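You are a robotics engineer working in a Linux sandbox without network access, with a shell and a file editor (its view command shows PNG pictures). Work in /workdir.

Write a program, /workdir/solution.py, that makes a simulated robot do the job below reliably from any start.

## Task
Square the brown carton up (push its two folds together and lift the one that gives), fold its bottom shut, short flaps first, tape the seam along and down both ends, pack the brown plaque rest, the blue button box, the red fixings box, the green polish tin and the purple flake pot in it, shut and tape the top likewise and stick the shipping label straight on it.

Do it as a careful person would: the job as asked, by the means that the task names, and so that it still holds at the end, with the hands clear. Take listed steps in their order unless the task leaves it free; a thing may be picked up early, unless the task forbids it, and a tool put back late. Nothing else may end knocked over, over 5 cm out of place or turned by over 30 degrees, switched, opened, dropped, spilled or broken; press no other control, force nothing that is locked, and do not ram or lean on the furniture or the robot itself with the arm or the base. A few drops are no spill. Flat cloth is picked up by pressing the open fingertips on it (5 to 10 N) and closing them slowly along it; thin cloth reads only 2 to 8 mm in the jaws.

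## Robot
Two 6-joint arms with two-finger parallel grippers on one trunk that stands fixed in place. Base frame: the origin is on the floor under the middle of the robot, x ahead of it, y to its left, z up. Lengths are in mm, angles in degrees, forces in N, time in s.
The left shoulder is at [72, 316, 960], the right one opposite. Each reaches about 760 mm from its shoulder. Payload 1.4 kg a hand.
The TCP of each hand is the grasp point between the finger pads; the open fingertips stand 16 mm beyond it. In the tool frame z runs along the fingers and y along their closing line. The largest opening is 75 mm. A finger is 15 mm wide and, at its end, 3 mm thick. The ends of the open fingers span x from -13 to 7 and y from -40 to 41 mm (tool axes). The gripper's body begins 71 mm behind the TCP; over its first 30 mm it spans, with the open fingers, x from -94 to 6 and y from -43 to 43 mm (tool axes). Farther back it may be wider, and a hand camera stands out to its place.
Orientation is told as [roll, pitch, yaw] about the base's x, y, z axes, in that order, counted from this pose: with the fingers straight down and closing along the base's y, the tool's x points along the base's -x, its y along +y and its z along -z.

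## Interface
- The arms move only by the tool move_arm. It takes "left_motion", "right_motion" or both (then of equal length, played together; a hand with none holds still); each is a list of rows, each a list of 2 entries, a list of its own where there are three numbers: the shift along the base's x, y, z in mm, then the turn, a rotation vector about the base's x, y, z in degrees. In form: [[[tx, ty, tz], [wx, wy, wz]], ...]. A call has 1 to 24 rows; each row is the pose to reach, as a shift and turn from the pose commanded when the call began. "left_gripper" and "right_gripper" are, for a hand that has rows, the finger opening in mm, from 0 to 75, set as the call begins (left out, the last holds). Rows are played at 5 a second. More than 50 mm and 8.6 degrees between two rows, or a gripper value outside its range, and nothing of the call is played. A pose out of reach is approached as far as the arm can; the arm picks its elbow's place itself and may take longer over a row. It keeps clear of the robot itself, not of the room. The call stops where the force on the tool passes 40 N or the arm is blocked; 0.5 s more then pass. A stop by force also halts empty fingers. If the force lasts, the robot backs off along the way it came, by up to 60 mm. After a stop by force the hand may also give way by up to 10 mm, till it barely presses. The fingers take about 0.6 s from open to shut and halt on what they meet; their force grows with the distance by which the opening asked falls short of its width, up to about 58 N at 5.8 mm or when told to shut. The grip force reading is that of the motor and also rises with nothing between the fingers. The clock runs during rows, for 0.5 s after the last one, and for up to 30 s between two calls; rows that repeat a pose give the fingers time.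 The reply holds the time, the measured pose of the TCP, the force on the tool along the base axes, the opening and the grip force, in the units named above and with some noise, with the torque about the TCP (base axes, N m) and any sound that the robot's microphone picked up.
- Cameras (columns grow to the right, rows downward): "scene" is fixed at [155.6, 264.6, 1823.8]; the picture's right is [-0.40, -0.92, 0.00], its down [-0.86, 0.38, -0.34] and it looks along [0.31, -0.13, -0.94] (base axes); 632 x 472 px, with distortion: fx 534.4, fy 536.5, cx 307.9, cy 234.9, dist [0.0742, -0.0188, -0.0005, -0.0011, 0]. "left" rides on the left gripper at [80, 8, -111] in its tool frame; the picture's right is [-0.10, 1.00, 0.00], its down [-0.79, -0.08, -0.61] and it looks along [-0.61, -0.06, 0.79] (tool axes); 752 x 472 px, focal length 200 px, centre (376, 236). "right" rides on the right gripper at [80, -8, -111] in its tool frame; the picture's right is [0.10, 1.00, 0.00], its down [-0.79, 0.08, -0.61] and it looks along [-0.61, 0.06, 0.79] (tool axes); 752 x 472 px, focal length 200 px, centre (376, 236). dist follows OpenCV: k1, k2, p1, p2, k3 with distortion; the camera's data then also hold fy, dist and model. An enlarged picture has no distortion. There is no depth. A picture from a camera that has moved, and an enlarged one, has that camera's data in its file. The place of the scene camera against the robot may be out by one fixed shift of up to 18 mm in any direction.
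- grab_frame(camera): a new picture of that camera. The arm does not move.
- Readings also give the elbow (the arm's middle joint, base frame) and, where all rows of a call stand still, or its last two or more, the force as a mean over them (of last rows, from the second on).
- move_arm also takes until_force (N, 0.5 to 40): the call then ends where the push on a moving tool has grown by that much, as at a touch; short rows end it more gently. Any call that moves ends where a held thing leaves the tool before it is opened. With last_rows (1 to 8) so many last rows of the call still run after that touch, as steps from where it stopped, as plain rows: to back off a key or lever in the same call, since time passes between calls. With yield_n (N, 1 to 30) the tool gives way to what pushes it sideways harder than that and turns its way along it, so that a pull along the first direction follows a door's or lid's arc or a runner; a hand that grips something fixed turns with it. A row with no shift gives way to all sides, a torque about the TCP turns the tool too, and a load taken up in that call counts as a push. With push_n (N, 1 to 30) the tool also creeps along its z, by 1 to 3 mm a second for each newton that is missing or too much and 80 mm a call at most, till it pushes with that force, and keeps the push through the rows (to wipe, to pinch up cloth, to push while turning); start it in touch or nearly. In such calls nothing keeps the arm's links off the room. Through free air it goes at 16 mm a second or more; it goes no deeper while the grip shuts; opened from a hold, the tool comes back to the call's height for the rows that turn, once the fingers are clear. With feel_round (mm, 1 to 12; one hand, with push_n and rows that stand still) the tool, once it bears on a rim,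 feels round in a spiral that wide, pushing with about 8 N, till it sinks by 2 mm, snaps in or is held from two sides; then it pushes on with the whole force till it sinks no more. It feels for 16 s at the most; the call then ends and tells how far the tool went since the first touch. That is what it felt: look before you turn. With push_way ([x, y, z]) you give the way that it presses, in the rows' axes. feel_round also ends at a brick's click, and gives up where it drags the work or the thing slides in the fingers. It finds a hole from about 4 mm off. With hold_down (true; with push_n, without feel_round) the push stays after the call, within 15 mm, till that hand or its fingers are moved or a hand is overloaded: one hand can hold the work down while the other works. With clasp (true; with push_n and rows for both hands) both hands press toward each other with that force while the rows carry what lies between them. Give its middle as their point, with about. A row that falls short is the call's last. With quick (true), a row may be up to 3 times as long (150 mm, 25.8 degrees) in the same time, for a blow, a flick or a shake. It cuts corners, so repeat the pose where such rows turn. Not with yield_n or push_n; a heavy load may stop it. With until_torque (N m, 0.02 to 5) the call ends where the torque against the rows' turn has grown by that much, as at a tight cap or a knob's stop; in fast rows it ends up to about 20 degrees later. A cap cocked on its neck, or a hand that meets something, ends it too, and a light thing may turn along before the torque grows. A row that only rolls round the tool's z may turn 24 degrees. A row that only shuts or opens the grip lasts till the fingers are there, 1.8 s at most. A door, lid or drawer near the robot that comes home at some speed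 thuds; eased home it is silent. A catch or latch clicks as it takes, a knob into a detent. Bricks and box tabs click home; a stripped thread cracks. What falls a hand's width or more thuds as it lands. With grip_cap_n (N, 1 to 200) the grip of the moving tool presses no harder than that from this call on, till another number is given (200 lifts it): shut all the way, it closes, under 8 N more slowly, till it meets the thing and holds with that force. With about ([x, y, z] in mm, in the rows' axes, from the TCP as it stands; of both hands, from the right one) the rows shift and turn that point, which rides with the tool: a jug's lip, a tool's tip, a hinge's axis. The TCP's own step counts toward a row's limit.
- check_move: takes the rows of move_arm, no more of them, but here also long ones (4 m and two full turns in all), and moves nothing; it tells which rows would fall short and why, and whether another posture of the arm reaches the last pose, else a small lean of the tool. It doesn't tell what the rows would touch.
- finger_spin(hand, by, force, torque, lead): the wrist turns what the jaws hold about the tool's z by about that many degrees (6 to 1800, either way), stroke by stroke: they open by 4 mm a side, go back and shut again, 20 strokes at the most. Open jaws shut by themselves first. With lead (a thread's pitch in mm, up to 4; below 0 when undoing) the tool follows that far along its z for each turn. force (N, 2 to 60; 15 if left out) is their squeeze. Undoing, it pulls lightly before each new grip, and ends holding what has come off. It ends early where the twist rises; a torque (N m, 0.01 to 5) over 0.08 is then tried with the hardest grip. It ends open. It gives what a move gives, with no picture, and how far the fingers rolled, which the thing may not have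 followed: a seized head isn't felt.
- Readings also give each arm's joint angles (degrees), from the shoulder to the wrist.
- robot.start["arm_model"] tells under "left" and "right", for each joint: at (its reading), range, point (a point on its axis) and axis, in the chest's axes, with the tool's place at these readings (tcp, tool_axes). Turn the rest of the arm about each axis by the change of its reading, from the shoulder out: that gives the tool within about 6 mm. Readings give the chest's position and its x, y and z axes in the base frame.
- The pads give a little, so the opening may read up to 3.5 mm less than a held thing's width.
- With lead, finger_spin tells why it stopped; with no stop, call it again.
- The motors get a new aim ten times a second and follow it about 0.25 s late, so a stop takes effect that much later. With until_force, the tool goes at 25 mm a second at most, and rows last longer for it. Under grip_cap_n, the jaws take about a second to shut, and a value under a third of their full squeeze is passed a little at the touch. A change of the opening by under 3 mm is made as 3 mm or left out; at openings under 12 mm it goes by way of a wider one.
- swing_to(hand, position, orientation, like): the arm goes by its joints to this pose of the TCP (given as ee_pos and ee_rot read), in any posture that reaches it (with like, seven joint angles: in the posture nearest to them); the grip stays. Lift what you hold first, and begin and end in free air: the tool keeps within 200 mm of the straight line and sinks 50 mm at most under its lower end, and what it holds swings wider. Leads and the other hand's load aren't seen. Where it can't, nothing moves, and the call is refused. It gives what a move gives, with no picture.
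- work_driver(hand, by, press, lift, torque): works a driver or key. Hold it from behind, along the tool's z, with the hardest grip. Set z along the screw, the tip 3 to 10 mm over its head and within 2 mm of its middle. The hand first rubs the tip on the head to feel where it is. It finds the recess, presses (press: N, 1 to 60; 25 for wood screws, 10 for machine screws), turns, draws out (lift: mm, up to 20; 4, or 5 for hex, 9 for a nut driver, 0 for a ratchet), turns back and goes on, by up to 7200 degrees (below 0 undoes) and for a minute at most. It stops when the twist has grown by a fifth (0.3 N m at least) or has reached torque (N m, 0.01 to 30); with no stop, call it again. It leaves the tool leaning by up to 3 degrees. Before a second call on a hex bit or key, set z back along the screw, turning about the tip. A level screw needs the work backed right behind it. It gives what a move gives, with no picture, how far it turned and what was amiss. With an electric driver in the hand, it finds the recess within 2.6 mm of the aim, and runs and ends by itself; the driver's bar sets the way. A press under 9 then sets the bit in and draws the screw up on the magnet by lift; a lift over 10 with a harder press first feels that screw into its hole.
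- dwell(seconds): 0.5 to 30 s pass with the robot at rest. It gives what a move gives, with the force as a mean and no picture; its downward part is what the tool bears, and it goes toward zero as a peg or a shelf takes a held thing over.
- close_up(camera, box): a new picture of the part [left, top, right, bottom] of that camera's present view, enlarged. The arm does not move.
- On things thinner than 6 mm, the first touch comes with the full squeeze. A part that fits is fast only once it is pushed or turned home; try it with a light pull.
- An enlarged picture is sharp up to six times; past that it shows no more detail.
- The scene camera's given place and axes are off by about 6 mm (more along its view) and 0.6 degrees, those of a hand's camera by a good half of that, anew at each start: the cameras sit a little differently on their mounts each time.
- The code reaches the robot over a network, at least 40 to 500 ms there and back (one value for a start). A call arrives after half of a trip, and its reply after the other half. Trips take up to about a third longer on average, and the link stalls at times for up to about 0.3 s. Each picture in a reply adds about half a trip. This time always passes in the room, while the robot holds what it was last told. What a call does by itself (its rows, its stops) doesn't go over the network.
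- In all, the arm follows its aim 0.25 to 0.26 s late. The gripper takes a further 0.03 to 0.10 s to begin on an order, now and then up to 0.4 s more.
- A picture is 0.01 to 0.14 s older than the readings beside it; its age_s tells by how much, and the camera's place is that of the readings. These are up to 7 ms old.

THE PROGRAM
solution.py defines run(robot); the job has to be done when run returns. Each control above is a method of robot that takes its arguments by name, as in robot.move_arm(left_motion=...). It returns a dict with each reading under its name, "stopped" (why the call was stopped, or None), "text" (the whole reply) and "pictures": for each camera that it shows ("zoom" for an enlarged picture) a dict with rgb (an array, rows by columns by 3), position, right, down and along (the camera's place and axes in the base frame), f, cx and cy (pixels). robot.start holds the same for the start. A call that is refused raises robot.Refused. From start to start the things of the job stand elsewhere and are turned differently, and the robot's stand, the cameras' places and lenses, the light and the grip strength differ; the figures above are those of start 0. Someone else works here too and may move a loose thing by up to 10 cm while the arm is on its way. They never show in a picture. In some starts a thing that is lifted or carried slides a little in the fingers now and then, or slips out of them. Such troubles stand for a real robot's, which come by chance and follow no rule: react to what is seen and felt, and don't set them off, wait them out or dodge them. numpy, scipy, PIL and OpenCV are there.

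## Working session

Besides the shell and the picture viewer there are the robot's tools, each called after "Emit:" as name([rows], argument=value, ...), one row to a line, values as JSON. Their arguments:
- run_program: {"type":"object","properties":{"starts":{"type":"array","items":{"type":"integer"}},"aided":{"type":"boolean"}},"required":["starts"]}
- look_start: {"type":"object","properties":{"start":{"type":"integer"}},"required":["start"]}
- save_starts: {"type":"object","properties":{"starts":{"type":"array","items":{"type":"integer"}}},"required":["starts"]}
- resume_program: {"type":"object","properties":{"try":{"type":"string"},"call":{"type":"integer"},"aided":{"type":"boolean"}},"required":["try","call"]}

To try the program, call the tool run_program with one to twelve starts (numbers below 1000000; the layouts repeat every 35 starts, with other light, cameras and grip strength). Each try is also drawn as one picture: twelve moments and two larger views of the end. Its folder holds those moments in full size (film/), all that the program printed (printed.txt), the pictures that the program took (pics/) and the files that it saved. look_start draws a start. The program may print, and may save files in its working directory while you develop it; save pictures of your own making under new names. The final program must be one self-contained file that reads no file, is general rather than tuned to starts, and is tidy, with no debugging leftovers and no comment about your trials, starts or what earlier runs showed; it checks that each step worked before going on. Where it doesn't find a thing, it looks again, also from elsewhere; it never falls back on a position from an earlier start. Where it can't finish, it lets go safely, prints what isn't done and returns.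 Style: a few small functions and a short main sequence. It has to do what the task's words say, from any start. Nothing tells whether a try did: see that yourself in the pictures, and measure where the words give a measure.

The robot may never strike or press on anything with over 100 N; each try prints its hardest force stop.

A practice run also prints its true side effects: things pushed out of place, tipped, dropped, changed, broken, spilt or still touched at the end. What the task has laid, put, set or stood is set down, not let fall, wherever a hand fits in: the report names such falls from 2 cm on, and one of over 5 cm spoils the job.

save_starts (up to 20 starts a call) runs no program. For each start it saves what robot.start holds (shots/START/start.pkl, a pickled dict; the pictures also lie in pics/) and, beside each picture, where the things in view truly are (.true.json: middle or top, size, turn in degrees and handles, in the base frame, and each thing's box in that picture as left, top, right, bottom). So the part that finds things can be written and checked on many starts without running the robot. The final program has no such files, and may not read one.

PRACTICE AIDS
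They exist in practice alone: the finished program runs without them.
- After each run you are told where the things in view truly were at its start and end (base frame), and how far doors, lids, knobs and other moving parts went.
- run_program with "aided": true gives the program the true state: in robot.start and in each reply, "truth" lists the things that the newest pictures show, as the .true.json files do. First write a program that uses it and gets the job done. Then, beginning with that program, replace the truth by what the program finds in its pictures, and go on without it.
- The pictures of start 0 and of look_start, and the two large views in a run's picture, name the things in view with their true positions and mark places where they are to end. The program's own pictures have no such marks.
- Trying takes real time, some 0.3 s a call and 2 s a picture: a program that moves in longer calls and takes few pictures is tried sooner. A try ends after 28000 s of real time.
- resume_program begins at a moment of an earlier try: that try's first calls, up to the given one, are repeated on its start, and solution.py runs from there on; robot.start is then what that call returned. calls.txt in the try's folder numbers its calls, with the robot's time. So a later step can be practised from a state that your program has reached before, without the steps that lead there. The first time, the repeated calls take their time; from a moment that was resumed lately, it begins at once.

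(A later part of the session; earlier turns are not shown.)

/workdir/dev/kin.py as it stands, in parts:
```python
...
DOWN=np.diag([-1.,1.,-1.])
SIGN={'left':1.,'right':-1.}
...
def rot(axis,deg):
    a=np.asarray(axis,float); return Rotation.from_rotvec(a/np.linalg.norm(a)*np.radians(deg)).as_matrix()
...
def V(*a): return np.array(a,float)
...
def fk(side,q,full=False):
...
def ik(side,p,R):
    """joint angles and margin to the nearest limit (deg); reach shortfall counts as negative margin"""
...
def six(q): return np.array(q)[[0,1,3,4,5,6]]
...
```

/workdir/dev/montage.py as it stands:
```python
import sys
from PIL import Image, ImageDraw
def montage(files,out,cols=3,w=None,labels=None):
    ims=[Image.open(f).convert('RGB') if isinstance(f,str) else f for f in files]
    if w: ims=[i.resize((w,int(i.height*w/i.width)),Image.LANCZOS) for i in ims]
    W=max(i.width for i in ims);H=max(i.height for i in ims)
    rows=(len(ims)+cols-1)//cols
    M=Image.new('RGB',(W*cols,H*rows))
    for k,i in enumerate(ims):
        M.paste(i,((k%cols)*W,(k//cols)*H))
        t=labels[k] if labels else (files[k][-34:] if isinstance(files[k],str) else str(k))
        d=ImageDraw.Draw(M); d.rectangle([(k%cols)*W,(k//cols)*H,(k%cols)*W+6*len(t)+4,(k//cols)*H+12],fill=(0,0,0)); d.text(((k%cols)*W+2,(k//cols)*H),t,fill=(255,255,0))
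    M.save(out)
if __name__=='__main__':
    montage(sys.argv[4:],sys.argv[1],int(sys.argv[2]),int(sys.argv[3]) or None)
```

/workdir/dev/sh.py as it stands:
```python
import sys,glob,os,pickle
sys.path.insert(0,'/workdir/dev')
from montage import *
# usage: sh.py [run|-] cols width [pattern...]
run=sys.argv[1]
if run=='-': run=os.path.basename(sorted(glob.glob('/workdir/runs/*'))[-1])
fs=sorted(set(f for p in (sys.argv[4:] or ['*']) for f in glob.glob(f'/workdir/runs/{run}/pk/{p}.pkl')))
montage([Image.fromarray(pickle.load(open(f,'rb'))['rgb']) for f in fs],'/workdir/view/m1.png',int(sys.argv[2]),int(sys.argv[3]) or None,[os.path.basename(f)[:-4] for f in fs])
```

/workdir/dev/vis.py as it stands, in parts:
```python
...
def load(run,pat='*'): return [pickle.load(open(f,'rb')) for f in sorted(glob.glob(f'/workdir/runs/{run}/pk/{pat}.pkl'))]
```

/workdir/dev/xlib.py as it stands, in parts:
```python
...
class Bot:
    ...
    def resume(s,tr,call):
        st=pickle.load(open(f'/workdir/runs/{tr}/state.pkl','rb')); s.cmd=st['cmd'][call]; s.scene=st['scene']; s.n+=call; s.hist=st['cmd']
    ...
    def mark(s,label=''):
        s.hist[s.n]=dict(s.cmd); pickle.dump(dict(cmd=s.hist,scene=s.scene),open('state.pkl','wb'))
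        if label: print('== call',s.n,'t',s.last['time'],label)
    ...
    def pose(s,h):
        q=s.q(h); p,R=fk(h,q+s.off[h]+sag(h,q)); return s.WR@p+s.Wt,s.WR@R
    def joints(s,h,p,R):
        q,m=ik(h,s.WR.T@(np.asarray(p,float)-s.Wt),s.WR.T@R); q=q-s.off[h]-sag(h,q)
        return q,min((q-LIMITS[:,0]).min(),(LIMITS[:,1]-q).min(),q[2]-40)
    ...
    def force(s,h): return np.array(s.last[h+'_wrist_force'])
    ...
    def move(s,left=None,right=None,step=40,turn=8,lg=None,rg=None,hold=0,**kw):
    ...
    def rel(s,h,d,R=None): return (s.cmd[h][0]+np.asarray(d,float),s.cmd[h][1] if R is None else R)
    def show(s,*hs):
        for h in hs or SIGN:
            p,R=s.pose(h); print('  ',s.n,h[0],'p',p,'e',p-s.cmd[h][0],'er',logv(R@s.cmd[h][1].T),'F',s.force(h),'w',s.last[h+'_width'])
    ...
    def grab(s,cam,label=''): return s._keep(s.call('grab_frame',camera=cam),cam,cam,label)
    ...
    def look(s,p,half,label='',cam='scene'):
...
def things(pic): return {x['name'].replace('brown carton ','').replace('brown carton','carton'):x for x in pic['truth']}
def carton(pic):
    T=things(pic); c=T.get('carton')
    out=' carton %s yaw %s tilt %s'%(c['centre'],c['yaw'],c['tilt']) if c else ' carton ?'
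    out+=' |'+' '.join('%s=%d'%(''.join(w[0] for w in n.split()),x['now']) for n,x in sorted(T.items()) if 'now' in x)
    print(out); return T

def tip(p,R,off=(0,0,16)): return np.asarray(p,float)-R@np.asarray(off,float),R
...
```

View /workdir/view/m1.png

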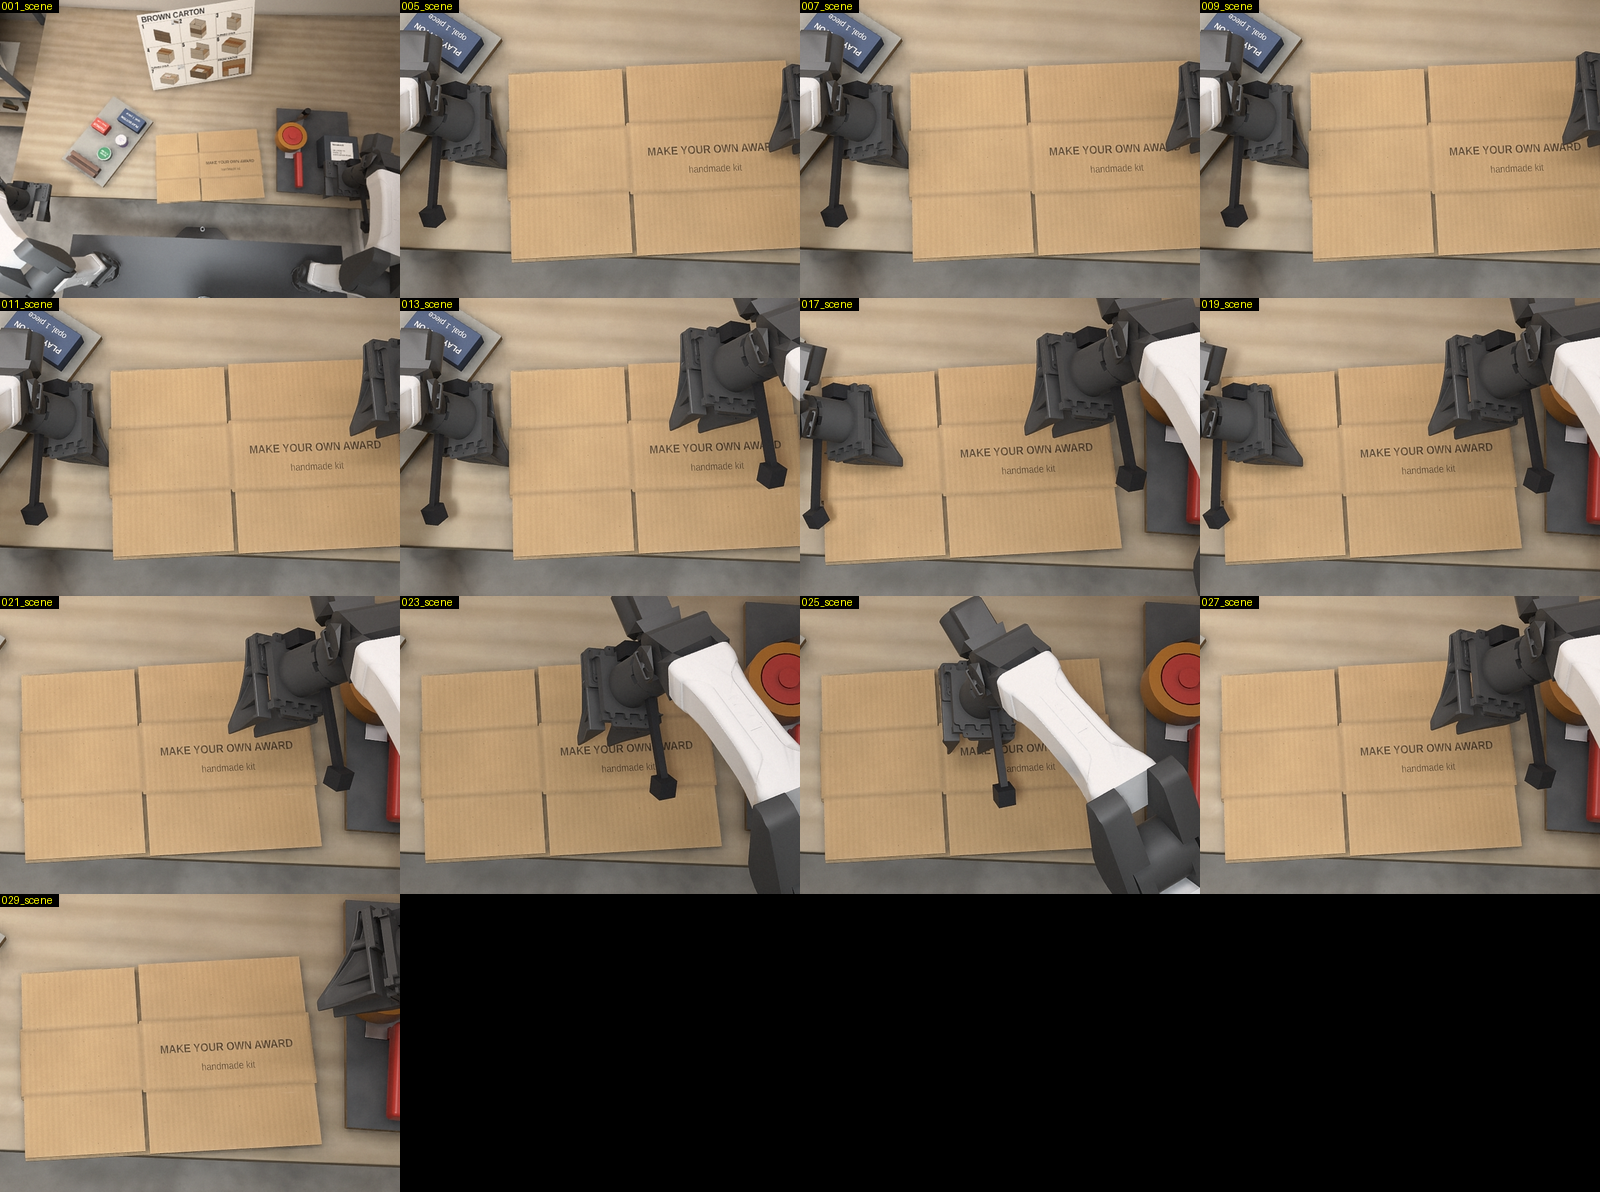

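```bash
cd /workdir && cat > solution.py <<'E'
import sys; sys.path.insert(0,'/workdir/dev')
from xlib import *
cs=lambda a:(np.cos(np.radians(a)),np.sin(np.radians(a)))
def run(robot):
    b=Bot(robot,29); b.grab('scene')
    c=V(428,80,740); Rc=rot(Z,5); ex,ey=Rc[:,0],Rc[:,1]
    see=lambda l='': carton(b.look(c-ey*10+Z*70,200,l))
    A=c+120*ey; D=c-120*ey+3*Z; C=c-290*ey
    RL=lambda t: Rc@rot(X,-t)@DOWN; RR=lambda t: Rc@rot(X,t)@DOWN; O=(0,-30,16)
    b.move(left=tip(A+15*ey+Z*80,RL(2)),right=tip(C-10*ey+Z*100,RR(20),O),lg=0,rg=60)
    b.move(left=tip(A+15*ey-Z*1,RL(2)),right=tip(C-10*ey-Z*2,RR(20),O),step=20); b.show()
    b.move(left=tip(A-45*ey-Z*1,RL(2)),step=8); b.show(); see()
    c=c-26*ey; A=c+120*ey; D=c-120*ey+3*Z
    u=lambda a: -ey*cs(a)[0]+Z*cs(a)[1]
    arc=lambda a,r=153: tip(D+r*u(a),RR(np.interp(a,[10,60],[20,30])),O)
    stop=lambda a: tip(A-ey*np.interp(a,[25,60],[19,4])+Z*np.interp(a,[60,90],[-1,12]),RL(np.interp(a,[30,110],[2,52])))
    for a0,a1 in ((0,10),(10,25),(25,40),(40,70)):
        a=np.linspace(a0,a1,7)[1:]; b.move(right=[arc(x) for x in a],left=[stop(x) for x in a]); b.show(); T=see()
    b.mark('square')
    if T['right wall']['now']<30: return
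    b.move(left=b.rel('left',-120*ey),right=b.rel('right',-120*ey),step=15); c=c-120*ey; A=c+120*ey; D=c-120*ey+3*Z
    a=np.linspace(70,110,7)[1:]; b.move(right=[arc(x) for x in a],left=[stop(x) for x in a]); b.show(); T=see(); b.mark('110')
    def vee(a,press):
        R=RR((180-a)/2); return tip(D+170*u(a)+3*Z-press*Z,R,(0,0,16-30/np.tan(np.radians(a/2))))
    b.move(right=vee(110,10),step=5); b.show(); see()
    b.move(left=[b.rel('left',60*ey+25*Z),b.rel('left',200*ey+120*Z),b.rel('left',260*ey+200*Z,DOWN)]); b.show('right'); see()
    for a0,a1 in ((110,135),(135,158),(158,110)):
        b.move(right=[vee(a,10 if a1>a0 else 0) for a in np.linspace(a0,a1,9)[1:]]); b.show('right'); see()
    b.move(right=[vee(a,0) for a in np.linspace(110,80,5)[1:]]+[vee(75,-40)]); T=see(); b.mark('over')
    for n,t in T.items():
        if 'wall' in n or 'flap' in n: print(n,t['centre'],t['pivot'])
E
```

```text
(no output)
```

Emit:
run_program(starts=[29], aided=true)

```text
start 29: the program ran to its end; ended at 17 s after 13 calls; force stops 0; side effects: carton right is still touched; carton back is still touched; carton left is still touched; picture: runs/015_start29/film.png
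truly, at the start (base frame, mm): brown carton middle [428.0, 80.0, 742.0], turned -85.0 degrees; brown plaque rest middle [417.0, 469.0, 767.0], turned 58.0 degrees; brown carton inside top [383.0, 76.0, 828.0], turned -85.0 degrees; blue button box middle [598.0, 305.0, 769.0], turned 58.0 degrees; red fixings box middle [570.0, 422.0, 770.0], turned 58.0 degrees; green polish tin middle [460.0, 396.0, 766.0], turned 58.0 degrees; purple flake pot middle [512.0, 334.0, 774.0], turned 58.0 degrees; shipping label middle [463.0, -480.0, 830.0], turned -92.0 degrees; label feeder middle [489.0, -481.0, 792.0], turned -92.0 degrees; packing board middle [510.0, -410.0, 747.0], turned -92.0 degrees; red tape gun middle [511.0, -325.0, 784.0], turned -2.0 degrees; brown carton right bottom flap middle [357.0, -133.0, 745.0], turned to -0.0 degrees (shut 90.0, open 0.0); brown carton back bottom flap middle [350.0, -98.0, 752.0], turned to 0.0 degrees (shut 90.0, open 0.0); brown carton right wall middle [447.0, -125.0, 745.0], turned to 2.0 degrees (shut 90.0, open 0.0); brown carton back wall middle [444.0, -89.0, 752.0], turned to 178.0 degrees (shut 90.0, open 0.0); order board middle [522.0, 392.0, 747.0], turned 58.0 degrees
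truly, at the end (base frame, mm): brown carton middle [427.0, 75.0, 801.0], turned -84.0 degrees; brown plaque rest middle [417.0, 469.0, 767.0], turned 58.0 degrees; brown carton inside top [377.0, 112.0, 876.0], turned -84.0 degrees; blue button box middle [598.0, 305.0, 769.0], turned 58.0 degrees; red fixings box middle [570.0, 422.0, 770.0], turned 58.0 degrees; green polish tin middle [460.0, 396.0, 766.0], turned 58.0 degrees; purple flake pot middle [512.0, 334.0, 774.0], turned 58.0 degrees; shipping label middle [463.0, -480.0, 830.0], turned -92.0 degrees; brown carton right wall middle [446.0, -101.0, 905.0], turned to 2.1 degrees (shut 90.0, open 0.0); brown carton back wall middle [442.0, -67.0, 894.0], turned to 177.9 degrees (shut 90.0, open 0.0); brown carton left wall middle [423.0, 109.0, 790.0], turned to 2.1 degrees (shut 90.0, open 0.0); brown carton right bottom flap middle [356.0, -111.0, 904.0], turned to -0.0 degrees (shut 90.0, open 0.0); brown carton right top flap middle [535.0, -91.0, 906.0], turned to -0.0 degrees (shut 90.0, open 0.0); brown carton back bottom flap middle [349.0, -77.0, 893.0], turned to 0.0 degrees (shut 90.0, open 0.0); brown carton back top flap middle [535.0, -57.0, 895.0], turned to 0.0 degrees (shut 90.0, open 0.0); brown carton left top flap middle [513.0, 119.0, 791.0], turned to 0.0 degrees (shut 90.0, open 0.0)
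truly, parts that move: brown carton right bottom flap turns from 90 (shut) to 0 (open) degrees: -0 at the start, -0 to -0 on the way, -0 at the end; brown carton back bottom flap turns from 90 (shut) to 0 (open) degrees: 0 at the start, 0 to 0 on the way, 0 at the end; brown carton right wall turns from 90 (shut) to 0 (open) degrees: 2 at the start, 2 to 2.1 on the way, 2.1 at the end; brown carton back wall turns from 90 (shut) to 0 (open) degrees: 178 at the start, 177.9 to 178 on the way, 177.9 at the end; brown carton left wall turns from 90 (shut) to 0 (open) degrees: 2 at the start, 2 to 2.1 on the way, 2.1 at the end; brown carton left top flap turns from 90 (shut) to 0 (open) degrees: 0 at the start, 0 to 0 on the way, 0 at the end; brown carton left bottom flap turns from 90 (shut) to 0 (open) degrees: 0 at the start, 0 to 0 on the way, 0 at the end; brown carton back top flap turns from 90 (shut) to 0 (open) degrees: 0 at the start, 0 to 0 on the way, 0 at the end
```

```bash
cd /workdir && ./L | cut -c1-330; python3 dev/sh.py - 4 320
```

```text
/workdir/runs/015_start29
   3 l p [413.  216.7 757.1] e [-3.2  1.6  2.1] er [ 0.2  0.4 -0.5] F [-0.4 -0.2  1. ] w 0.0
   3 r p [ 452.  -198.2  765.5] e [-0.2 -2.   2.2] er [-0.6  0.2  0.2] F [-0.7  0.6  0.6] w 60.1
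   4 l p [416.  178.5 755.8] e [-5.4 23.2  0.8] er [ 5.7  0.8 -1.8] F [-4.1  9.9  0.7] w 0.0
   4 r p [ 453.8 -200.   764.5] e [ 1.6 -3.8  1.2] er [-1.1 -0.4  0.7] F [ 0.  -0.8  4.7] w 60.1
 carton [427.0, 62.0, 742.0] yaw -84.0 tilt 0 |bbf=0 btf=0 bw=178 lbf=0 ltf=0 lw=2 rbf=0 rw=2
   6 l p [415.8 172.5 756.1] e [-5.6 17.2  1.1] er [ 4.5  0.9 -1.1] F [-3.   5.8  0.5] w 0.0
   6 r p [ 452.3 -203.8  788.1] e [  0.4 -10.9  -6.7] er [-2.9 -0.6  1. ] F [ 1.1 -4.7 -2.5] w 60.5
 carton [426.0, 55.0, 749.0] yaw -85.0 tilt 3 |bbf=0 btf=0 bw=178 lbf=0 ltf=0 lw=2 rbf=0 rw=2
   8 l p [416.4 172.  756.3] e [-5.  16.7  1.4] er [ 4.4  0.8 -1.1] F [-2.   6.1  0.7] w 0.0
   8 r p [ 454.8 -201.   825.2] e [  3.9 -18.7  -8.9] er [-4.9 -0.9  0.9] F [ 0.7 -6.  -1.3] w 60.5
 carton [427.0, 55.0, 759.0] yaw -84.0 tilt 8 |bbf=0 btf=0 bw=178 lbf=0 ltf=0 lw=2 rbf=0 rw=2
   10 l p [416.  176.5 755.4] e [-4.7 13.1  0.6] er [4.2 0.7 0.3] F [3.  4.2 7.2] w 0.0
   10 r p [ 453.9 -190.2  857.4] e [  4.7 -27.9 -11.5] er [-7.4 -1.8  1.6] F [  2.8 -10.6   0.4] w 60.8
 carton [427.0, 59.0, 769.0] yaw -84.0 tilt 13 |bbf=0 btf=0 bw=178 lbf=0 ltf=0 lw=2 rbf=0 rw=2
   12 l p [415.5 185.5 754.9] e [-4.   8.6 -2.7] er [3.2 0.9 0.6] F [1.8 3.2 2.3] w 0.0
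   12 r p [ 444.8 -113.4  909.6] e [  1.1 -13.7  -6. ] er [-2.8 -0.6  1.1] F [ 0.4 -9.2  3. ] w 60.5
 carton [427.0, 75.0, 801.0] yaw -84.0 tilt 30 |bbf=0 btf=0 bw=177 ltf=0 lw=2 rbf=0 rtf=0 rw=2
== call 13 t 16.7 square
08:50:58
```

View /workdir/view/m1.png

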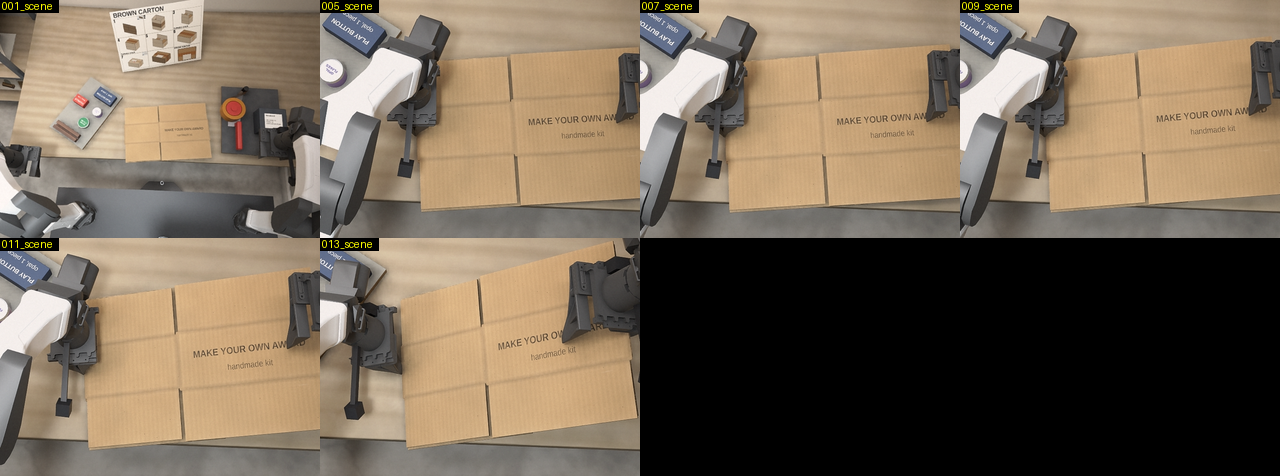

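```bash
cd /workdir && cat > dev/t3.py <<'E'
from vis import *
from xlib import Bot
b=Bot.__new__(Bot); b.cal=pickle.load(open('dev/cal_29.pkl','rb')); b.off={'left':b.cal['x'][:6],'right':b.cal['x'][12:18]}; b.WR=rot(Z,b.cal['yaw']); b.Wt=b.cal['t']
D=[];T=[]
for r in ('007','009','010','014','015'):
  for p in load(r+'_start29')[1:]:
    for h in SIGN:
        q=six(p['read'][h+'_joint angles']); qc=b.joints(h,*p['cmd'][h])[0]; P,R,O,A=fk(h,q,True)
        F=np.array(p['read'][h+'_wrist_force']); M=np.array(p['read'][h+'_moment'])
        T.append(np.einsum('ij,ij->i',np.cross((P-O)/1000,F)+M,A)); D.append(np.radians(q-qc))
D=np.array(D);T=np.array(T)
np.set_printoptions(precision=2)
for j in range(6):
    k=np.polyfit(D[:,j],T[:,j],1); print(j+1,k,'res',np.std(T[:,j]-np.polyval(k,D[:,j])).round(2),'range',T[:,j].min().round(2),T[:,j].max().round(2),np.median(abs(T[:,j])).round(2))
E
python3 dev/t3.py
```

```text
1 [196.91  -0.29] res 0.79 range -5.81 0.64 0.41
2 [47.28 -0.27] res 1.0 range -6.47 1.15 0.39
3 [58.92 -0.03] res 0.83 range -2.54 2.58 0.43
4 [18.55 -0.01] res 0.59 range -1.31 1.69 0.3
5 [12.94 -0.03] res 0.22 range -0.51 2.4 0.19
6 [ 7.57 -0.  ] res 0.07 range -0.65 0.15 0.07
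```

```bash
cd /workdir && cat >> dev/xlib.py <<'E'
KP=V(80,80,80,12,12,10)
cs=lambda a:(np.cos(np.radians(a)),np.sin(np.radians(a)))
def push(h,pose,F,at=(0,0,16)):
    q,_=ik(h,*pose); p,R,O,A=fk(h,q,True)
    return fk(h,q+np.degrees(np.einsum('ij,ij->i',np.cross((p+R@np.asarray(at,float)-O)/1000,F),A)/KP))
E
cat > solution.py <<'E'
import sys; sys.path.insert(0,'/workdir/dev')
from xlib import *
def run(robot):
    b=Bot(robot,29); b.resume('015_start29',3)
    c=V(428,80,740); Rc=rot(Z,5); ex,ey=Rc[:,0],Rc[:,1]
    see=lambda l='': carton(b.look(c-ey*10+Z*70,200,l))
    RL=lambda t: Rc@rot(X,-t)@DOWN; RR=lambda t: Rc@rot(X,t)@DOWN; O=(0,-30,16)
    c=c-14*ey; A=c+123*ey; D=c-120*ey+3*Z; C=c-290*ey
    b.move(left=tip(A-Z*1,RL(2)),step=8); b.show()
    for F,h in ((4,0),(7,6),(9,10),(11,10),(13,10),(15,10),(18,10),(21,10)):
        b.move(left=push('left',tip(A-Z*1,RL(2)),-F*ey),right=push('right',tip(C+Z*h,RR(15),O),F*ey),step=5); print(F); b.show(); T=see()
        if T['right wall']['now']>10: break
E
```

```text
(no output)
```

Emit:
resume_program(try="015_start29", call=3, aided=true)

```text
start 29: the program ran to its end; ended at 20 s after 17 calls; force stops 0; side effects: carton right is still touched; carton back is still touched; carton left is still touched; picture: runs/016_start29/film.png
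truly, at the start (base frame, mm): brown carton middle [428.0, 80.0, 742.0], turned -85.0 degrees; brown plaque rest middle [417.0, 469.0, 767.0], turned 58.0 degrees; brown carton inside top [383.0, 76.0, 828.0], turned -85.0 degrees; blue button box middle [598.0, 305.0, 769.0], turned 58.0 degrees; red fixings box middle [570.0, 422.0, 770.0], turned 58.0 degrees; green polish tin middle [460.0, 396.0, 766.0], turned 58.0 degrees; purple flake pot middle [512.0, 334.0, 774.0], turned 58.0 degrees; shipping label middle [463.0, -480.0, 830.0], turned -92.0 degrees; label feeder middle [489.0, -481.0, 792.0], turned -92.0 degrees; packing board middle [510.0, -410.0, 747.0], turned -92.0 degrees; red tape gun middle [511.0, -325.0, 784.0], turned -2.0 degrees; brown carton right bottom flap middle [357.0, -133.0, 745.0], turned to -0.0 degrees (shut 90.0, open 0.0); brown carton back bottom flap middle [350.0, -98.0, 752.0], turned to 0.0 degrees (shut 90.0, open 0.0); brown carton right wall middle [447.0, -125.0, 745.0], turned to 2.0 degrees (shut 90.0, open 0.0); brown carton back wall middle [444.0, -89.0, 752.0], turned to 178.0 degrees (shut 90.0, open 0.0); order board middle [522.0, 392.0, 747.0], turned 58.0 degrees
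truly, at the end (base frame, mm): brown carton middle [422.0, 66.0, 746.0], turned -86.0 degrees; brown plaque rest middle [417.0, 469.0, 767.0], turned 58.0 degrees; brown carton inside top [377.0, 64.0, 833.0], turned -86.0 degrees; blue button box middle [598.0, 305.0, 769.0], turned 58.0 degrees; red fixings box middle [570.0, 422.0, 770.0], turned 58.0 degrees; green polish tin middle [460.0, 396.0, 766.0], turned 58.0 degrees; purple flake pot middle [512.0, 334.0, 774.0], turned 58.0 degrees; shipping label middle [463.0, -480.0, 830.0], turned -92.0 degrees; brown carton left wall middle [420.0, 101.0, 753.0], turned to 2.0 degrees (shut 90.0, open 0.0); brown carton back wall middle [433.0, -104.0, 759.0], turned to 178.0 degrees (shut 90.0, open 0.0); brown carton right bottom flap middle [346.0, -145.0, 752.0], turned to -0.0 degrees (shut 90.0, open 0.0); brown carton left top flap middle [509.0, 107.0, 753.0], turned to 0.0 degrees (shut 90.0, open 0.0); brown carton left bottom flap middle [330.0, 95.0, 752.0], turned to 0.0 degrees (shut 90.0, open 0.0); brown carton back bottom flap middle [340.0, -110.0, 758.0], turned to 0.0 degrees (shut 90.0, open 0.0); brown carton back top flap middle [527.0, -97.0, 759.0], turned to 0.0 degrees (shut 90.0, open 0.0); brown carton front top flap middle [516.0, 72.0, 747.0], turned to 0.0 degrees (shut 90.0, open 0.0)
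truly, parts that move: brown carton right bottom flap turns from 90 (shut) to 0 (open) degrees: -0 at the start, -0 to -0 on the way, -0 at the end; brown carton back bottom flap turns from 90 (shut) to 0 (open) degrees: 0 at the start, 0 to 0 on the way, 0 at the end; brown carton right wall turns from 90 (shut) to 0 (open) degrees: 2 at the start, 2 to 2 on the way, 2 at the end; brown carton back wall turns from 90 (shut) to 0 (open) degrees: 178 at the start, 178 to 178 on the way, 178 at the end; brown carton left wall turns from 90 (shut) to 0 (open) degrees: 2 at the start, 2 to 2 on the way, 2 at the end; brown carton left top flap turns from 90 (shut) to 0 (open) degrees: 0 at the start, 0 to 0 on the way, 0 at the end; brown carton left bottom flap turns from 90 (shut) to 0 (open) degrees: 0 at the start, 0 to 0 on the way, 0 at the end; brown carton back top flap turns from 90 (shut) to 0 (open) degrees: 0 at the start, 0 to 0 on the way, 0 at the end
```

```bash
cd /workdir && ./L | cut -c1-330
```

```text
/workdir/runs/016_start29
   4 l p [418.3 192.6 755.8] e [-0.2  3.5  0.8] er [ 1.  -0.3 -1.1] F [-3.   2.1  1.4] w 0.0
   4 r p [ 453.9 -198.   765.1] e [ 1.8 -1.8  1.8] er [-0.5 -0.2  0.2] F [-0.9  0.4  0.7] w 60.1
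4
   5 l p [419.6 185.  757.5] e [-4.2 14.5 -0.4] er [ 4.   0.8 -0.8] F [-4.   7.1 -0.1] w 0.0
   5 r p [ 452.3 -193.   763.9] e [  2.2 -12.8  -2.7] er [-2.6 -0.8  1.1] F [ 2.7 -4.3  2.2] w 60.5
 carton [429.0, 67.0, 742.0] yaw -85.0 tilt 0 |bbf=0 btf=0 bw=178 lbf=0 ltf=0 lw=2 rbf=0 rw=2
7
   7 l p [419.1 182.  758.1] e [-8.1 25.7 -2.7] er [ 7.1  1.5 -1.2] F [-1.1  9.8 -0.9] w 0.0
   7 r p [ 450.2 -192.7  766.2] e [  2.1 -25.7  -9.4] er [-6.7 -0.8  1.4] F [ 2.1 -9.2 -2.1] w 60.8
 carton [428.0, 65.0, 743.0] yaw -86.0 tilt 0 |bbf=0 btf=0 bw=178 lbf=0 ltf=0 lw=2 rbf=0 rw=2
9
   9 l p [419.4 180.8 758.3] e [-10.   33.8  -4.7] er [ 9.3  1.8 -1.2] F [-3.6 13.7 -0.3] w 0.0
   9 r p [ 449.1 -191.5  770. ] e [  2.6 -33.3 -11.6] er [-8.7 -1.2  1.5] F [  1.3 -12.9  -1.8] w 61.2
 carton [428.0, 65.0, 745.0] yaw -85.0 tilt 1 |bbf=0 btf=0 bw=178 lbf=0 ltf=0 lw=2 rbf=0 rw=2
11
   11 l p [419.  180.1 758.9] e [-12.3  42.5  -6.6] er [11.6  2.1 -1.3] F [-0.3 15.4 -0.9] w 0.0
   11 r p [ 447.5 -190.2  770.3] e [  2.6 -40.7 -13.6] er [-11.   -1.6   1.8] F [  5.2 -14.6  -2. ] w 61.2
 carton [427.0, 65.0, 745.0] yaw -86.0 tilt 1 |bbf=0 btf=0 bw=178 lbf=0 ltf=0 lw=2 rbf=0 rw=2
13
   13 l p [418.2 179.2 758.9] e [-14.8  51.   -9.4] er [13.8  2.5 -1.4] F [ 0.5 16.8 -0.8] w 0.0
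   13 r p [ 444.9 -188.6  770.7] e [  1.8 -47.6 -15.7] er [-13.   -1.8   2. ] F [  3.8 -17.8  -1.8] w 61.6
 carton [426.0, 65.0, 745.0] yaw -86.0 tilt 1 |bbf=0 btf=0 bw=178 lbf=0 ltf=0 lw=2 rbf=0 rw=2
15
   15 l p [419.  178.2 760.2] e [-15.6  59.3 -11. ] er [15.9  2.8 -1.3] F [-3.  21.4 -1.3] w 0.0
   15 r p [ 444.5 -187.   770.8] e [  3.4 -54.4 -18.2] er [-15.   -2.4   2.2] F [  5.1 -21.   -0.5] w 61.9
 carton [426.0, 65.0, 746.0] yaw -86.0 tilt 1 |bbf=0 btf=0 bw=178 lbf=0 ltf=0 lw=2 rbf=0 rw=2
18
   17 l p [418.6 176.5 761.1] e [-18.1  71.6 -14.9] er [19.3  3.  -1.3] F [-0.9 24.8 -1.5] w 0.0
   17 r p [ 442.2 -186.5  771. ] e [  4.2 -66.4 -22.2] er [-17.9  -2.8   2.3] F [  2.4 -25.6  -1.6] w 62.3
 carton [425.0, 65.0, 746.0] yaw -86.0 tilt 1 |bbf=0 btf=0 bw=178 lbf=0 ltf=0 lw=2 rbf=0 rw=2
21
   19 l p [416.4 175.3 761.5] e [-21.7  84.1 -19.9] er [23.   3.4 -1.3] F [ 1.7 30.2 -4. ] w 0.0
   19 r p [ 439.  -184.   772.3] e [  4.4 -76.2 -25.4] er [-20.8  -3.2   2.7] F [  4.1 -30.6  -1. ] w 62.6
 carton [422.0, 66.0, 746.0] yaw -86.0 tilt 1 |bbf=0 btf=0 bw=178 lbf=0 ltf=0 lw=2 rbf=0 rw=2
08:52:29
```

```bash
cd /workdir && sed -i 's/KP=V(80,80,80,12,12,10)/KP=V(110,110,110,17,17,14)/' dev/xlib.py && cat > solution.py <<'E'
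import sys; sys.path.insert(0,'/workdir/dev')
from xlib import *
def run(robot):
    b=Bot(robot,29); b.resume('015_start29',3)
    c=V(428,80,740); Rc=rot(Z,5); ex,ey=Rc[:,0],Rc[:,1]
    see=lambda l='': carton(b.look(c-ey*10+Z*70,200,l))
    RL=lambda t: Rc@rot(X,-t)@DOWN; RR=lambda t: Rc@rot(X,t)@DOWN
    c=c-8*ey; A=c+123*ey; D=c-120*ey+3*Z; C=c-293*ey
    b.move(right=b.rel('right',30*Z)); b.move(right=tip(C+30*Z,RR(0)),rg=0,hold=2)
    for tl,tr in ((0,0),(12,-10),(12,12)):
        b.move(left=tip(A-Z*1+2*ey,RL(tl)),right=tip(C-2*ey,RR(tr)),step=8); print('VAR',tl,tr); b.show()
        for F,h in ((5,0),(10,8),(15,8),(20,8),(26,8)):
            b.move(left=push('left',tip(A-Z*2,RL(tl)),-F*ey),right=push('right',tip(C+Z*h,RR(tr)),F*ey),step=5); print(F,b.force('left'),b.force('right'),b.pose('left')[0],b.pose('right')[0]); T=see()
            if T['right wall']['now']>10: return
        b.look(A+4*Z,20,'A','left'); b.look(C+12*Z,20,'C','right')
E
```

```text
(no output)
```

Emit:
resume_program(try="015_start29", call=3, aided=true)

```text
start 29: the program ran to its end; ended at 47 s after 41 calls; force stops 0; side effects: carton is still touched; carton back is still touched; carton left is still touched; picture: runs/017_start29/film.png
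truly, at the start (base frame, mm): brown carton middle [428.0, 80.0, 742.0], turned -85.0 degrees; brown plaque rest middle [417.0, 469.0, 767.0], turned 58.0 degrees; brown carton inside top [383.0, 76.0, 828.0], turned -85.0 degrees; blue button box middle [598.0, 305.0, 769.0], turned 58.0 degrees; red fixings box middle [570.0, 422.0, 770.0], turned 58.0 degrees; green polish tin middle [460.0, 396.0, 766.0], turned 58.0 degrees; purple flake pot middle [512.0, 334.0, 774.0], turned 58.0 degrees; shipping label middle [463.0, -480.0, 830.0], turned -92.0 degrees; label feeder middle [489.0, -481.0, 792.0], turned -92.0 degrees; packing board middle [510.0, -410.0, 747.0], turned -92.0 degrees; red tape gun middle [511.0, -325.0, 784.0], turned -2.0 degrees; brown carton right bottom flap middle [357.0, -133.0, 745.0], turned to -0.0 degrees (shut 90.0, open 0.0); brown carton back bottom flap middle [350.0, -98.0, 752.0], turned to 0.0 degrees (shut 90.0, open 0.0); brown carton right wall middle [447.0, -125.0, 745.0], turned to 2.0 degrees (shut 90.0, open 0.0); brown carton back wall middle [444.0, -89.0, 752.0], turned to 178.0 degrees (shut 90.0, open 0.0); order board middle [522.0, 392.0, 747.0], turned 58.0 degrees
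truly, at the end (base frame, mm): brown carton middle [422.0, 74.0, 742.0], turned -86.0 degrees; brown plaque rest middle [417.0, 469.0, 767.0], turned 58.0 degrees; brown carton inside top [377.0, 71.0, 829.0], turned -86.0 degrees; blue button box middle [598.0, 305.0, 769.0], turned 58.0 degrees; red fixings box middle [570.0, 422.0, 770.0], turned 58.0 degrees; green polish tin middle [460.0, 396.0, 766.0], turned 58.0 degrees; purple flake pot middle [512.0, 334.0, 774.0], turned 58.0 degrees; shipping label middle [463.0, -480.0, 830.0], turned -92.0 degrees; brown carton left wall middle [419.0, 110.0, 751.0], turned to 3.2 degrees (shut 90.0, open 0.0); brown carton right wall middle [436.0, -130.0, 747.0], turned to 3.2 degrees (shut 90.0, open 0.0); brown carton left top flap middle [509.0, 116.0, 750.0], turned to 0.0 degrees (shut 90.0, open 0.0); brown carton back wall middle [433.0, -95.0, 755.0], turned to 176.8 degrees (shut 90.0, open 0.0); brown carton left bottom flap middle [329.0, 103.0, 751.0], turned to 0.0 degrees (shut 90.0, open 0.0); brown carton right bottom flap middle [346.0, -136.0, 747.0], turned to -0.0 degrees (shut 90.0, open 0.0); red tape gun middle [511.0, -325.0, 784.0], turned -2.0 degrees; brown carton back top flap middle [527.0, -89.0, 755.0], turned to 0.0 degrees (shut 90.0, open 0.0)
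truly, parts that move: brown carton right bottom flap turns from 90 (shut) to 0 (open) degrees: -0 at the start, -0 to -0 on the way, -0 at the end; brown carton back bottom flap turns from 90 (shut) to 0 (open) degrees: 0 at the start, 0 to 0 on the way, 0 at the end; brown carton right wall turns from 90 (shut) to 0 (open) degrees: 2 at the start, 2 to 6.3 on the way, 3.2 at the end; brown carton back wall turns from 90 (shut) to 0 (open) degrees: 178 at the start, 173.7 to 178 on the way, 176.8 at the end; brown carton left wall turns from 90 (shut) to 0 (open) degrees: 2 at the start, 2 to 6.4 on the way, 3.2 at the end; brown carton left top flap turns from 90 (shut) to 0 (open) degrees: 0 at the start, 0 to 0 on the way, 0 at the end; brown carton left bottom flap turns from 90 (shut) to 0 (open) degrees: 0 at the start, 0 to 0 on the way, 0 at the end; brown carton back top flap turns from 90 (shut) to 0 (open) degrees: 0 at the start, 0 to 0 on the way, 0 at the end
```

```bash
cd /workdir && ./L | cut -c1-330
```

```text
/workdir/runs/017_start29
VAR 0 0
   6 l p [416.9 198.7 755.5] e [-0.9  2.2  0.5] er [-0.1 -0.2 -0.8] F [-2.1  2.2  1.9] w 0.0
   6 r p [ 453.6 -221.7  759.4] e [-0.9  0.1  3.4] er [0.4 0.4 0. ] F [0.4 0.  1.6] w 0.0
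5 [-3.4  6.7  3.9] [ 3.3 -5.2  4. ] [420.6 191.  757.1] [ 454.2 -215.7  757.7]
 carton [429.0, 73.0, 742.0] yaw -85.0 tilt 0 |bw=178 ftf=0 lbf=0 ltf=0 lw=2 rbf=0 rw=2
10 [-3.5 11.6 -0.6] [  0.5 -10.4  -2.1] [418.8 189.2 757.4] [ 451.2 -213.7  761.8]
 carton [427.0, 73.0, 743.0] yaw -86.0 tilt 0 |bw=178 ftf=0 lbf=0 ltf=0 lw=2 rbf=0 rw=2
15 [-3.  16.9 -0.9] [  0.4 -16.9  -1.3] [418.  188.9 757.7] [ 449.7 -210.4  762.8]
 carton [426.0, 75.0, 743.0] yaw -85.0 tilt 0 |bw=178 ftf=0 lbf=0 ltf=0 lw=2 rbf=0 rw=2
20 [ 1.1 21.3 -1.8] [  6.2 -20.2  -0.6] [417.2 186.9 760.2] [ 450.3 -208.4  765.6]
 carton [425.0, 75.0, 745.0] yaw -85.0 tilt 1 |bw=178 ftf=0 lbf=0 ltf=0 lw=2 rbf=0 rw=2
26 [ 1.5 26.  -2.9] [  6.7 -26.9  -0.4] [414.2 185.5 760.8] [ 447.  -205.4  765.2]
 carton [421.0, 75.0, 745.0] yaw -85.0 tilt 0 |bw=178 ftf=0 lbf=0 ltf=0 lw=2 rbf=0 rw=2
VAR 12 -10
   19 l p [416.1 201.1 756.1] e [-1.4  1.2  1.4] er [0.9 0.4 0.4] F [-0.7  0.7  0.7] w 0.0
   19 r p [ 452.6 -217.5  757.7] e [-1.6  1.6  1.9] er [0.7 0.5 0.3] F [-4.1  0.   1.4] w 0.0
5 [-2.5  7.2  2.9] [-3.5 -6.4  0.6] [415.9 195.7 756. ] [ 453.7 -212.4  757.3]
 carton [424.0, 75.0, 742.0] yaw -85.0 tilt 0 |btf=0 bw=178 lbf=0 ltf=0 lw=2 rbf=0 rw=2
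10 [4.6 9.8 3.1] [  1.2 -10.4  -2.1] [416.8 193.7 756.6] [ 452.8 -210.5  761.7]
 carton [424.0, 75.0, 743.0] yaw -85.0 tilt 0 |btf=0 bw=178 lbf=0 ltf=0 lw=2 rbf=0 rw=2
15 [-5.5 16.5  0.9] [  4.4 -14.7  -0.2] [418.2 192.7 757.2] [ 452.2 -207.8  765.4]
 carton [425.0, 76.0, 744.0] yaw -85.0 tilt 1 |btf=0 bw=178 lbf=0 ltf=0 lw=2 rbf=0 rw=2
20 [ 2.2 21.   3.1] [  0.6 -21.   -1.2] [416.5 191.  756.8] [ 450.3 -206.1  766.9]
 carton [424.0, 76.0, 744.0] yaw -85.0 tilt 1 |btf=0 bw=178 lbf=0 ltf=0 lw=2 rbf=0 rw=2
26 [-2.8 28.1  0. ] [  7.  -25.6   0.8] [415.7 190.  757.6] [ 446.5 -203.   770.1]
 carton [422.0, 77.0, 742.0] yaw -86.0 tilt 0 |btf=0 bw=173 lbf=0 ltf=0 lw=6 rbf=0 rw=6
VAR 12 12
   32 l p [416.4 199.5 755.9] e [-1.1 -0.4  1.2] er [-0.1  0.1 -0.5] F [ 1.  -1.6  2.1] w 0.0
   32 r p [ 455.  -226.3  756.3] e [ 0.3 -1.1  0.6] er [-0.6 -0.1 -0.8] F [-3.1 -0.8  0.9] w 0.0
5 [-3.9  5.3  0.8] [-0.3 -5.3 -0.5] [417.6 195.  756.4] [ 453.3 -216.9  756.8]
 carton [426.0, 74.0, 742.0] yaw -86.0 tilt 0 |btf=0 bw=178 lbf=0 ltf=0 lw=2 rbf=0 rw=2
10 [-5.  10.   1.5] [ 2.5 -9.2 -2.1] [418.6 193.  756.1] [ 452.3 -216.   761. ]
 carton [426.0, 73.0, 743.0] yaw -86.0 tilt 0 |btf=0 bw=178 lbf=0 ltf=0 lw=2 rbf=0 rw=2
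15 [-2.3 14.9  0.2] [ -0.6 -15.7  -0.5] [418.4 190.5 756.7] [ 451.1 -213.7  761.3]
 carton [426.0, 73.0, 743.0] yaw -86.0 tilt 1 |btf=0 bw=178 lbf=0 ltf=0 lw=2 rbf=0 rw=2
20 [-1.5 20.8  2.3] [  0.8 -21.4   0.3] [417.9 188.4 756.7] [ 449.5 -211.7  762.4]
 carton [425.0, 73.0, 743.0] yaw -86.0 tilt 1 |btf=0 bw=178 lbf=0 ltf=0 lw=2 rbf=0 rw=2
26 [-6.5 28.6 -0.2] [  6.3 -27.9  -1. ] [415.5 187.5 757. ] [ 447.3 -208.4  762.2]
 carton [422.0, 74.0, 742.0] yaw -86.0 tilt 0 |btf=0 bw=176 lbf=0 ltf=0 lw=3 rbf=0 rw=3
08:54:58
```

```bash
cd /workdir && python3 dev/sh.py - 4 376 '*_A' '*_C' && cat > solution.py <<'E'
import sys; sys.path.insert(0,'/workdir/dev')
from xlib import *
def run(robot):
    b=Bot(robot,29); b.resume('015_start29',3)
    c=V(428,80,740); Rc=rot(Z,5); ex,ey=Rc[:,0],Rc[:,1]
    see=lambda l='': things(b.look(c-ey*200+Z*10,60,l))
    RL=lambda t: Rc@rot(X,-t)@DOWN; RR=lambda t: Rc@rot(X,t)@DOWN; O=(0,-37.5,16)
    c=c-8*ey; A=c+123*ey; D=c-120*ey+3*Z; C=c-290*ey
    b.move(right=tip(C-2*ey,RR(20),O),rg=75,hold=2)
    for tl,tr,h in ((15,20,8),(30,20,8),(15,20,25),(8,20,25)):
        b.move(left=tip(A-Z*1+2*ey,RL(tl)),right=tip(C-2*ey-2*Z,RR(tr),O),step=8); print('VAR',tl,tr,h)
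        for F in (10,17,20,23,26,29,32):
            b.move(left=push('left',tip(A-Z*2,RL(tl)),-F*ey),right=push('right',tip(C+Z*(h if F>10 else -2),RR(tr),O),F*ey,O),step=5)
            if F<20: continue
            T=see(); print(F,b.force('left'),b.force('right'),T['right wall']['now'],T['right wall']['pivot'])
            if T['right wall']['now']>2.9: break
E
```

```text
(no output)
```

View /workdir/view/m1.png

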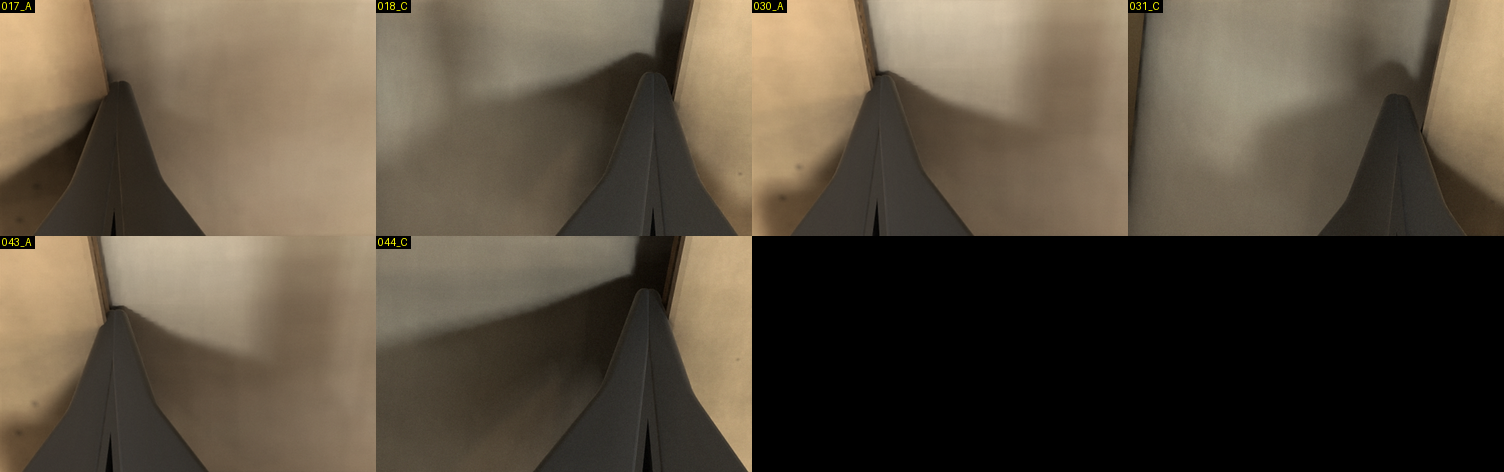

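Emit:
resume_program(try="015_start29", call=3, aided=true)

```text
start 29: the program ran to its end; ended at 65 s after 47 calls; force stops 0; side effects: carton right is still touched; carton left is still touched; picture: runs/018_start29/film.png
truly, at the start (base frame, mm): brown carton middle [428.0, 80.0, 742.0], turned -85.0 degrees; brown plaque rest middle [417.0, 469.0, 767.0], turned 58.0 degrees; brown carton inside top [383.0, 76.0, 828.0], turned -85.0 degrees; blue button box middle [598.0, 305.0, 769.0], turned 58.0 degrees; red fixings box middle [570.0, 422.0, 770.0], turned 58.0 degrees; green polish tin middle [460.0, 396.0, 766.0], turned 58.0 degrees; purple flake pot middle [512.0, 334.0, 774.0], turned 58.0 degrees; shipping label middle [463.0, -480.0, 830.0], turned -92.0 degrees; label feeder middle [489.0, -481.0, 792.0], turned -92.0 degrees; packing board middle [510.0, -410.0, 747.0], turned -92.0 degrees; red tape gun middle [511.0, -325.0, 784.0], turned -2.0 degrees; brown carton right bottom flap middle [357.0, -133.0, 745.0], turned to -0.0 degrees (shut 90.0, open 0.0); brown carton back bottom flap middle [350.0, -98.0, 752.0], turned to 0.0 degrees (shut 90.0, open 0.0); brown carton right wall middle [447.0, -125.0, 745.0], turned to 2.0 degrees (shut 90.0, open 0.0); brown carton back wall middle [444.0, -89.0, 752.0], turned to 178.0 degrees (shut 90.0, open 0.0); order board middle [522.0, 392.0, 747.0], turned 58.0 degrees
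truly, at the end (base frame, mm): brown carton middle [414.0, 73.0, 750.0], turned -87.0 degrees; brown plaque rest middle [417.0, 469.0, 767.0], turned 58.0 degrees; brown carton inside top [367.0, 76.0, 836.0], turned -87.0 degrees; blue button box middle [598.0, 305.0, 769.0], turned 58.0 degrees; red fixings box middle [570.0, 422.0, 770.0], turned 58.0 degrees; green polish tin middle [460.0, 396.0, 766.0], turned 58.0 degrees; purple flake pot middle [512.0, 334.0, 774.0], turned 58.0 degrees; shipping label middle [463.0, -480.0, 830.0], turned -92.0 degrees; brown carton right wall middle [424.0, -131.0, 765.0], turned to 2.1 degrees (shut 90.0, open 0.0); brown carton left wall middle [412.0, 109.0, 755.0], turned to 2.1 degrees (shut 90.0, open 0.0); brown carton back wall middle [422.0, -96.0, 770.0], turned to 177.9 degrees (shut 90.0, open 0.0); brown carton right top flap middle [513.0, -127.0, 766.0], turned to -0.0 degrees (shut 90.0, open 0.0); brown carton right bottom flap middle [334.0, -136.0, 763.0], turned to -0.0 degrees (shut 90.0, open 0.0); brown carton left top flap middle [501.0, 113.0, 757.0], turned to 0.0 degrees (shut 90.0, open 0.0); brown carton back top flap middle [515.0, -91.0, 771.0], turned to 0.0 degrees (shut 90.0, open 0.0); brown carton left bottom flap middle [322.0, 104.0, 754.0], turned to 0.0 degrees (shut 90.0, open 0.0)
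truly, parts that move: brown carton right bottom flap turns from 90 (shut) to 0 (open) degrees: -0 at the start, -0 to -0 on the way, -0 at the end; brown carton back bottom flap turns from 90 (shut) to 0 (open) degrees: 0 at the start, 0 to 0 on the way, 0 at the end; brown carton right wall turns from 90 (shut) to 0 (open) degrees: 2 at the start, 2 to 3.3 on the way, 2.1 at the end; brown carton back wall turns from 90 (shut) to 0 (open) degrees: 178 at the start, 176.7 to 178 on the way, 177.9 at the end; brown carton left wall turns from 90 (shut) to 0 (open) degrees: 2 at the start, 2 to 3.3 on the way, 2.1 at the end; brown carton left top flap turns from 90 (shut) to 0 (open) degrees: 0 at the start, 0 to 0 on the way, 0 at the end; brown carton left bottom flap turns from 90 (shut) to 0 (open) degrees: 0 at the start, 0 to 0 on the way, 0 at the end; brown carton back top flap turns from 90 (shut) to 0 (open) degrees: 0 at the start, 0 to 0 on the way, 0 at the end
```

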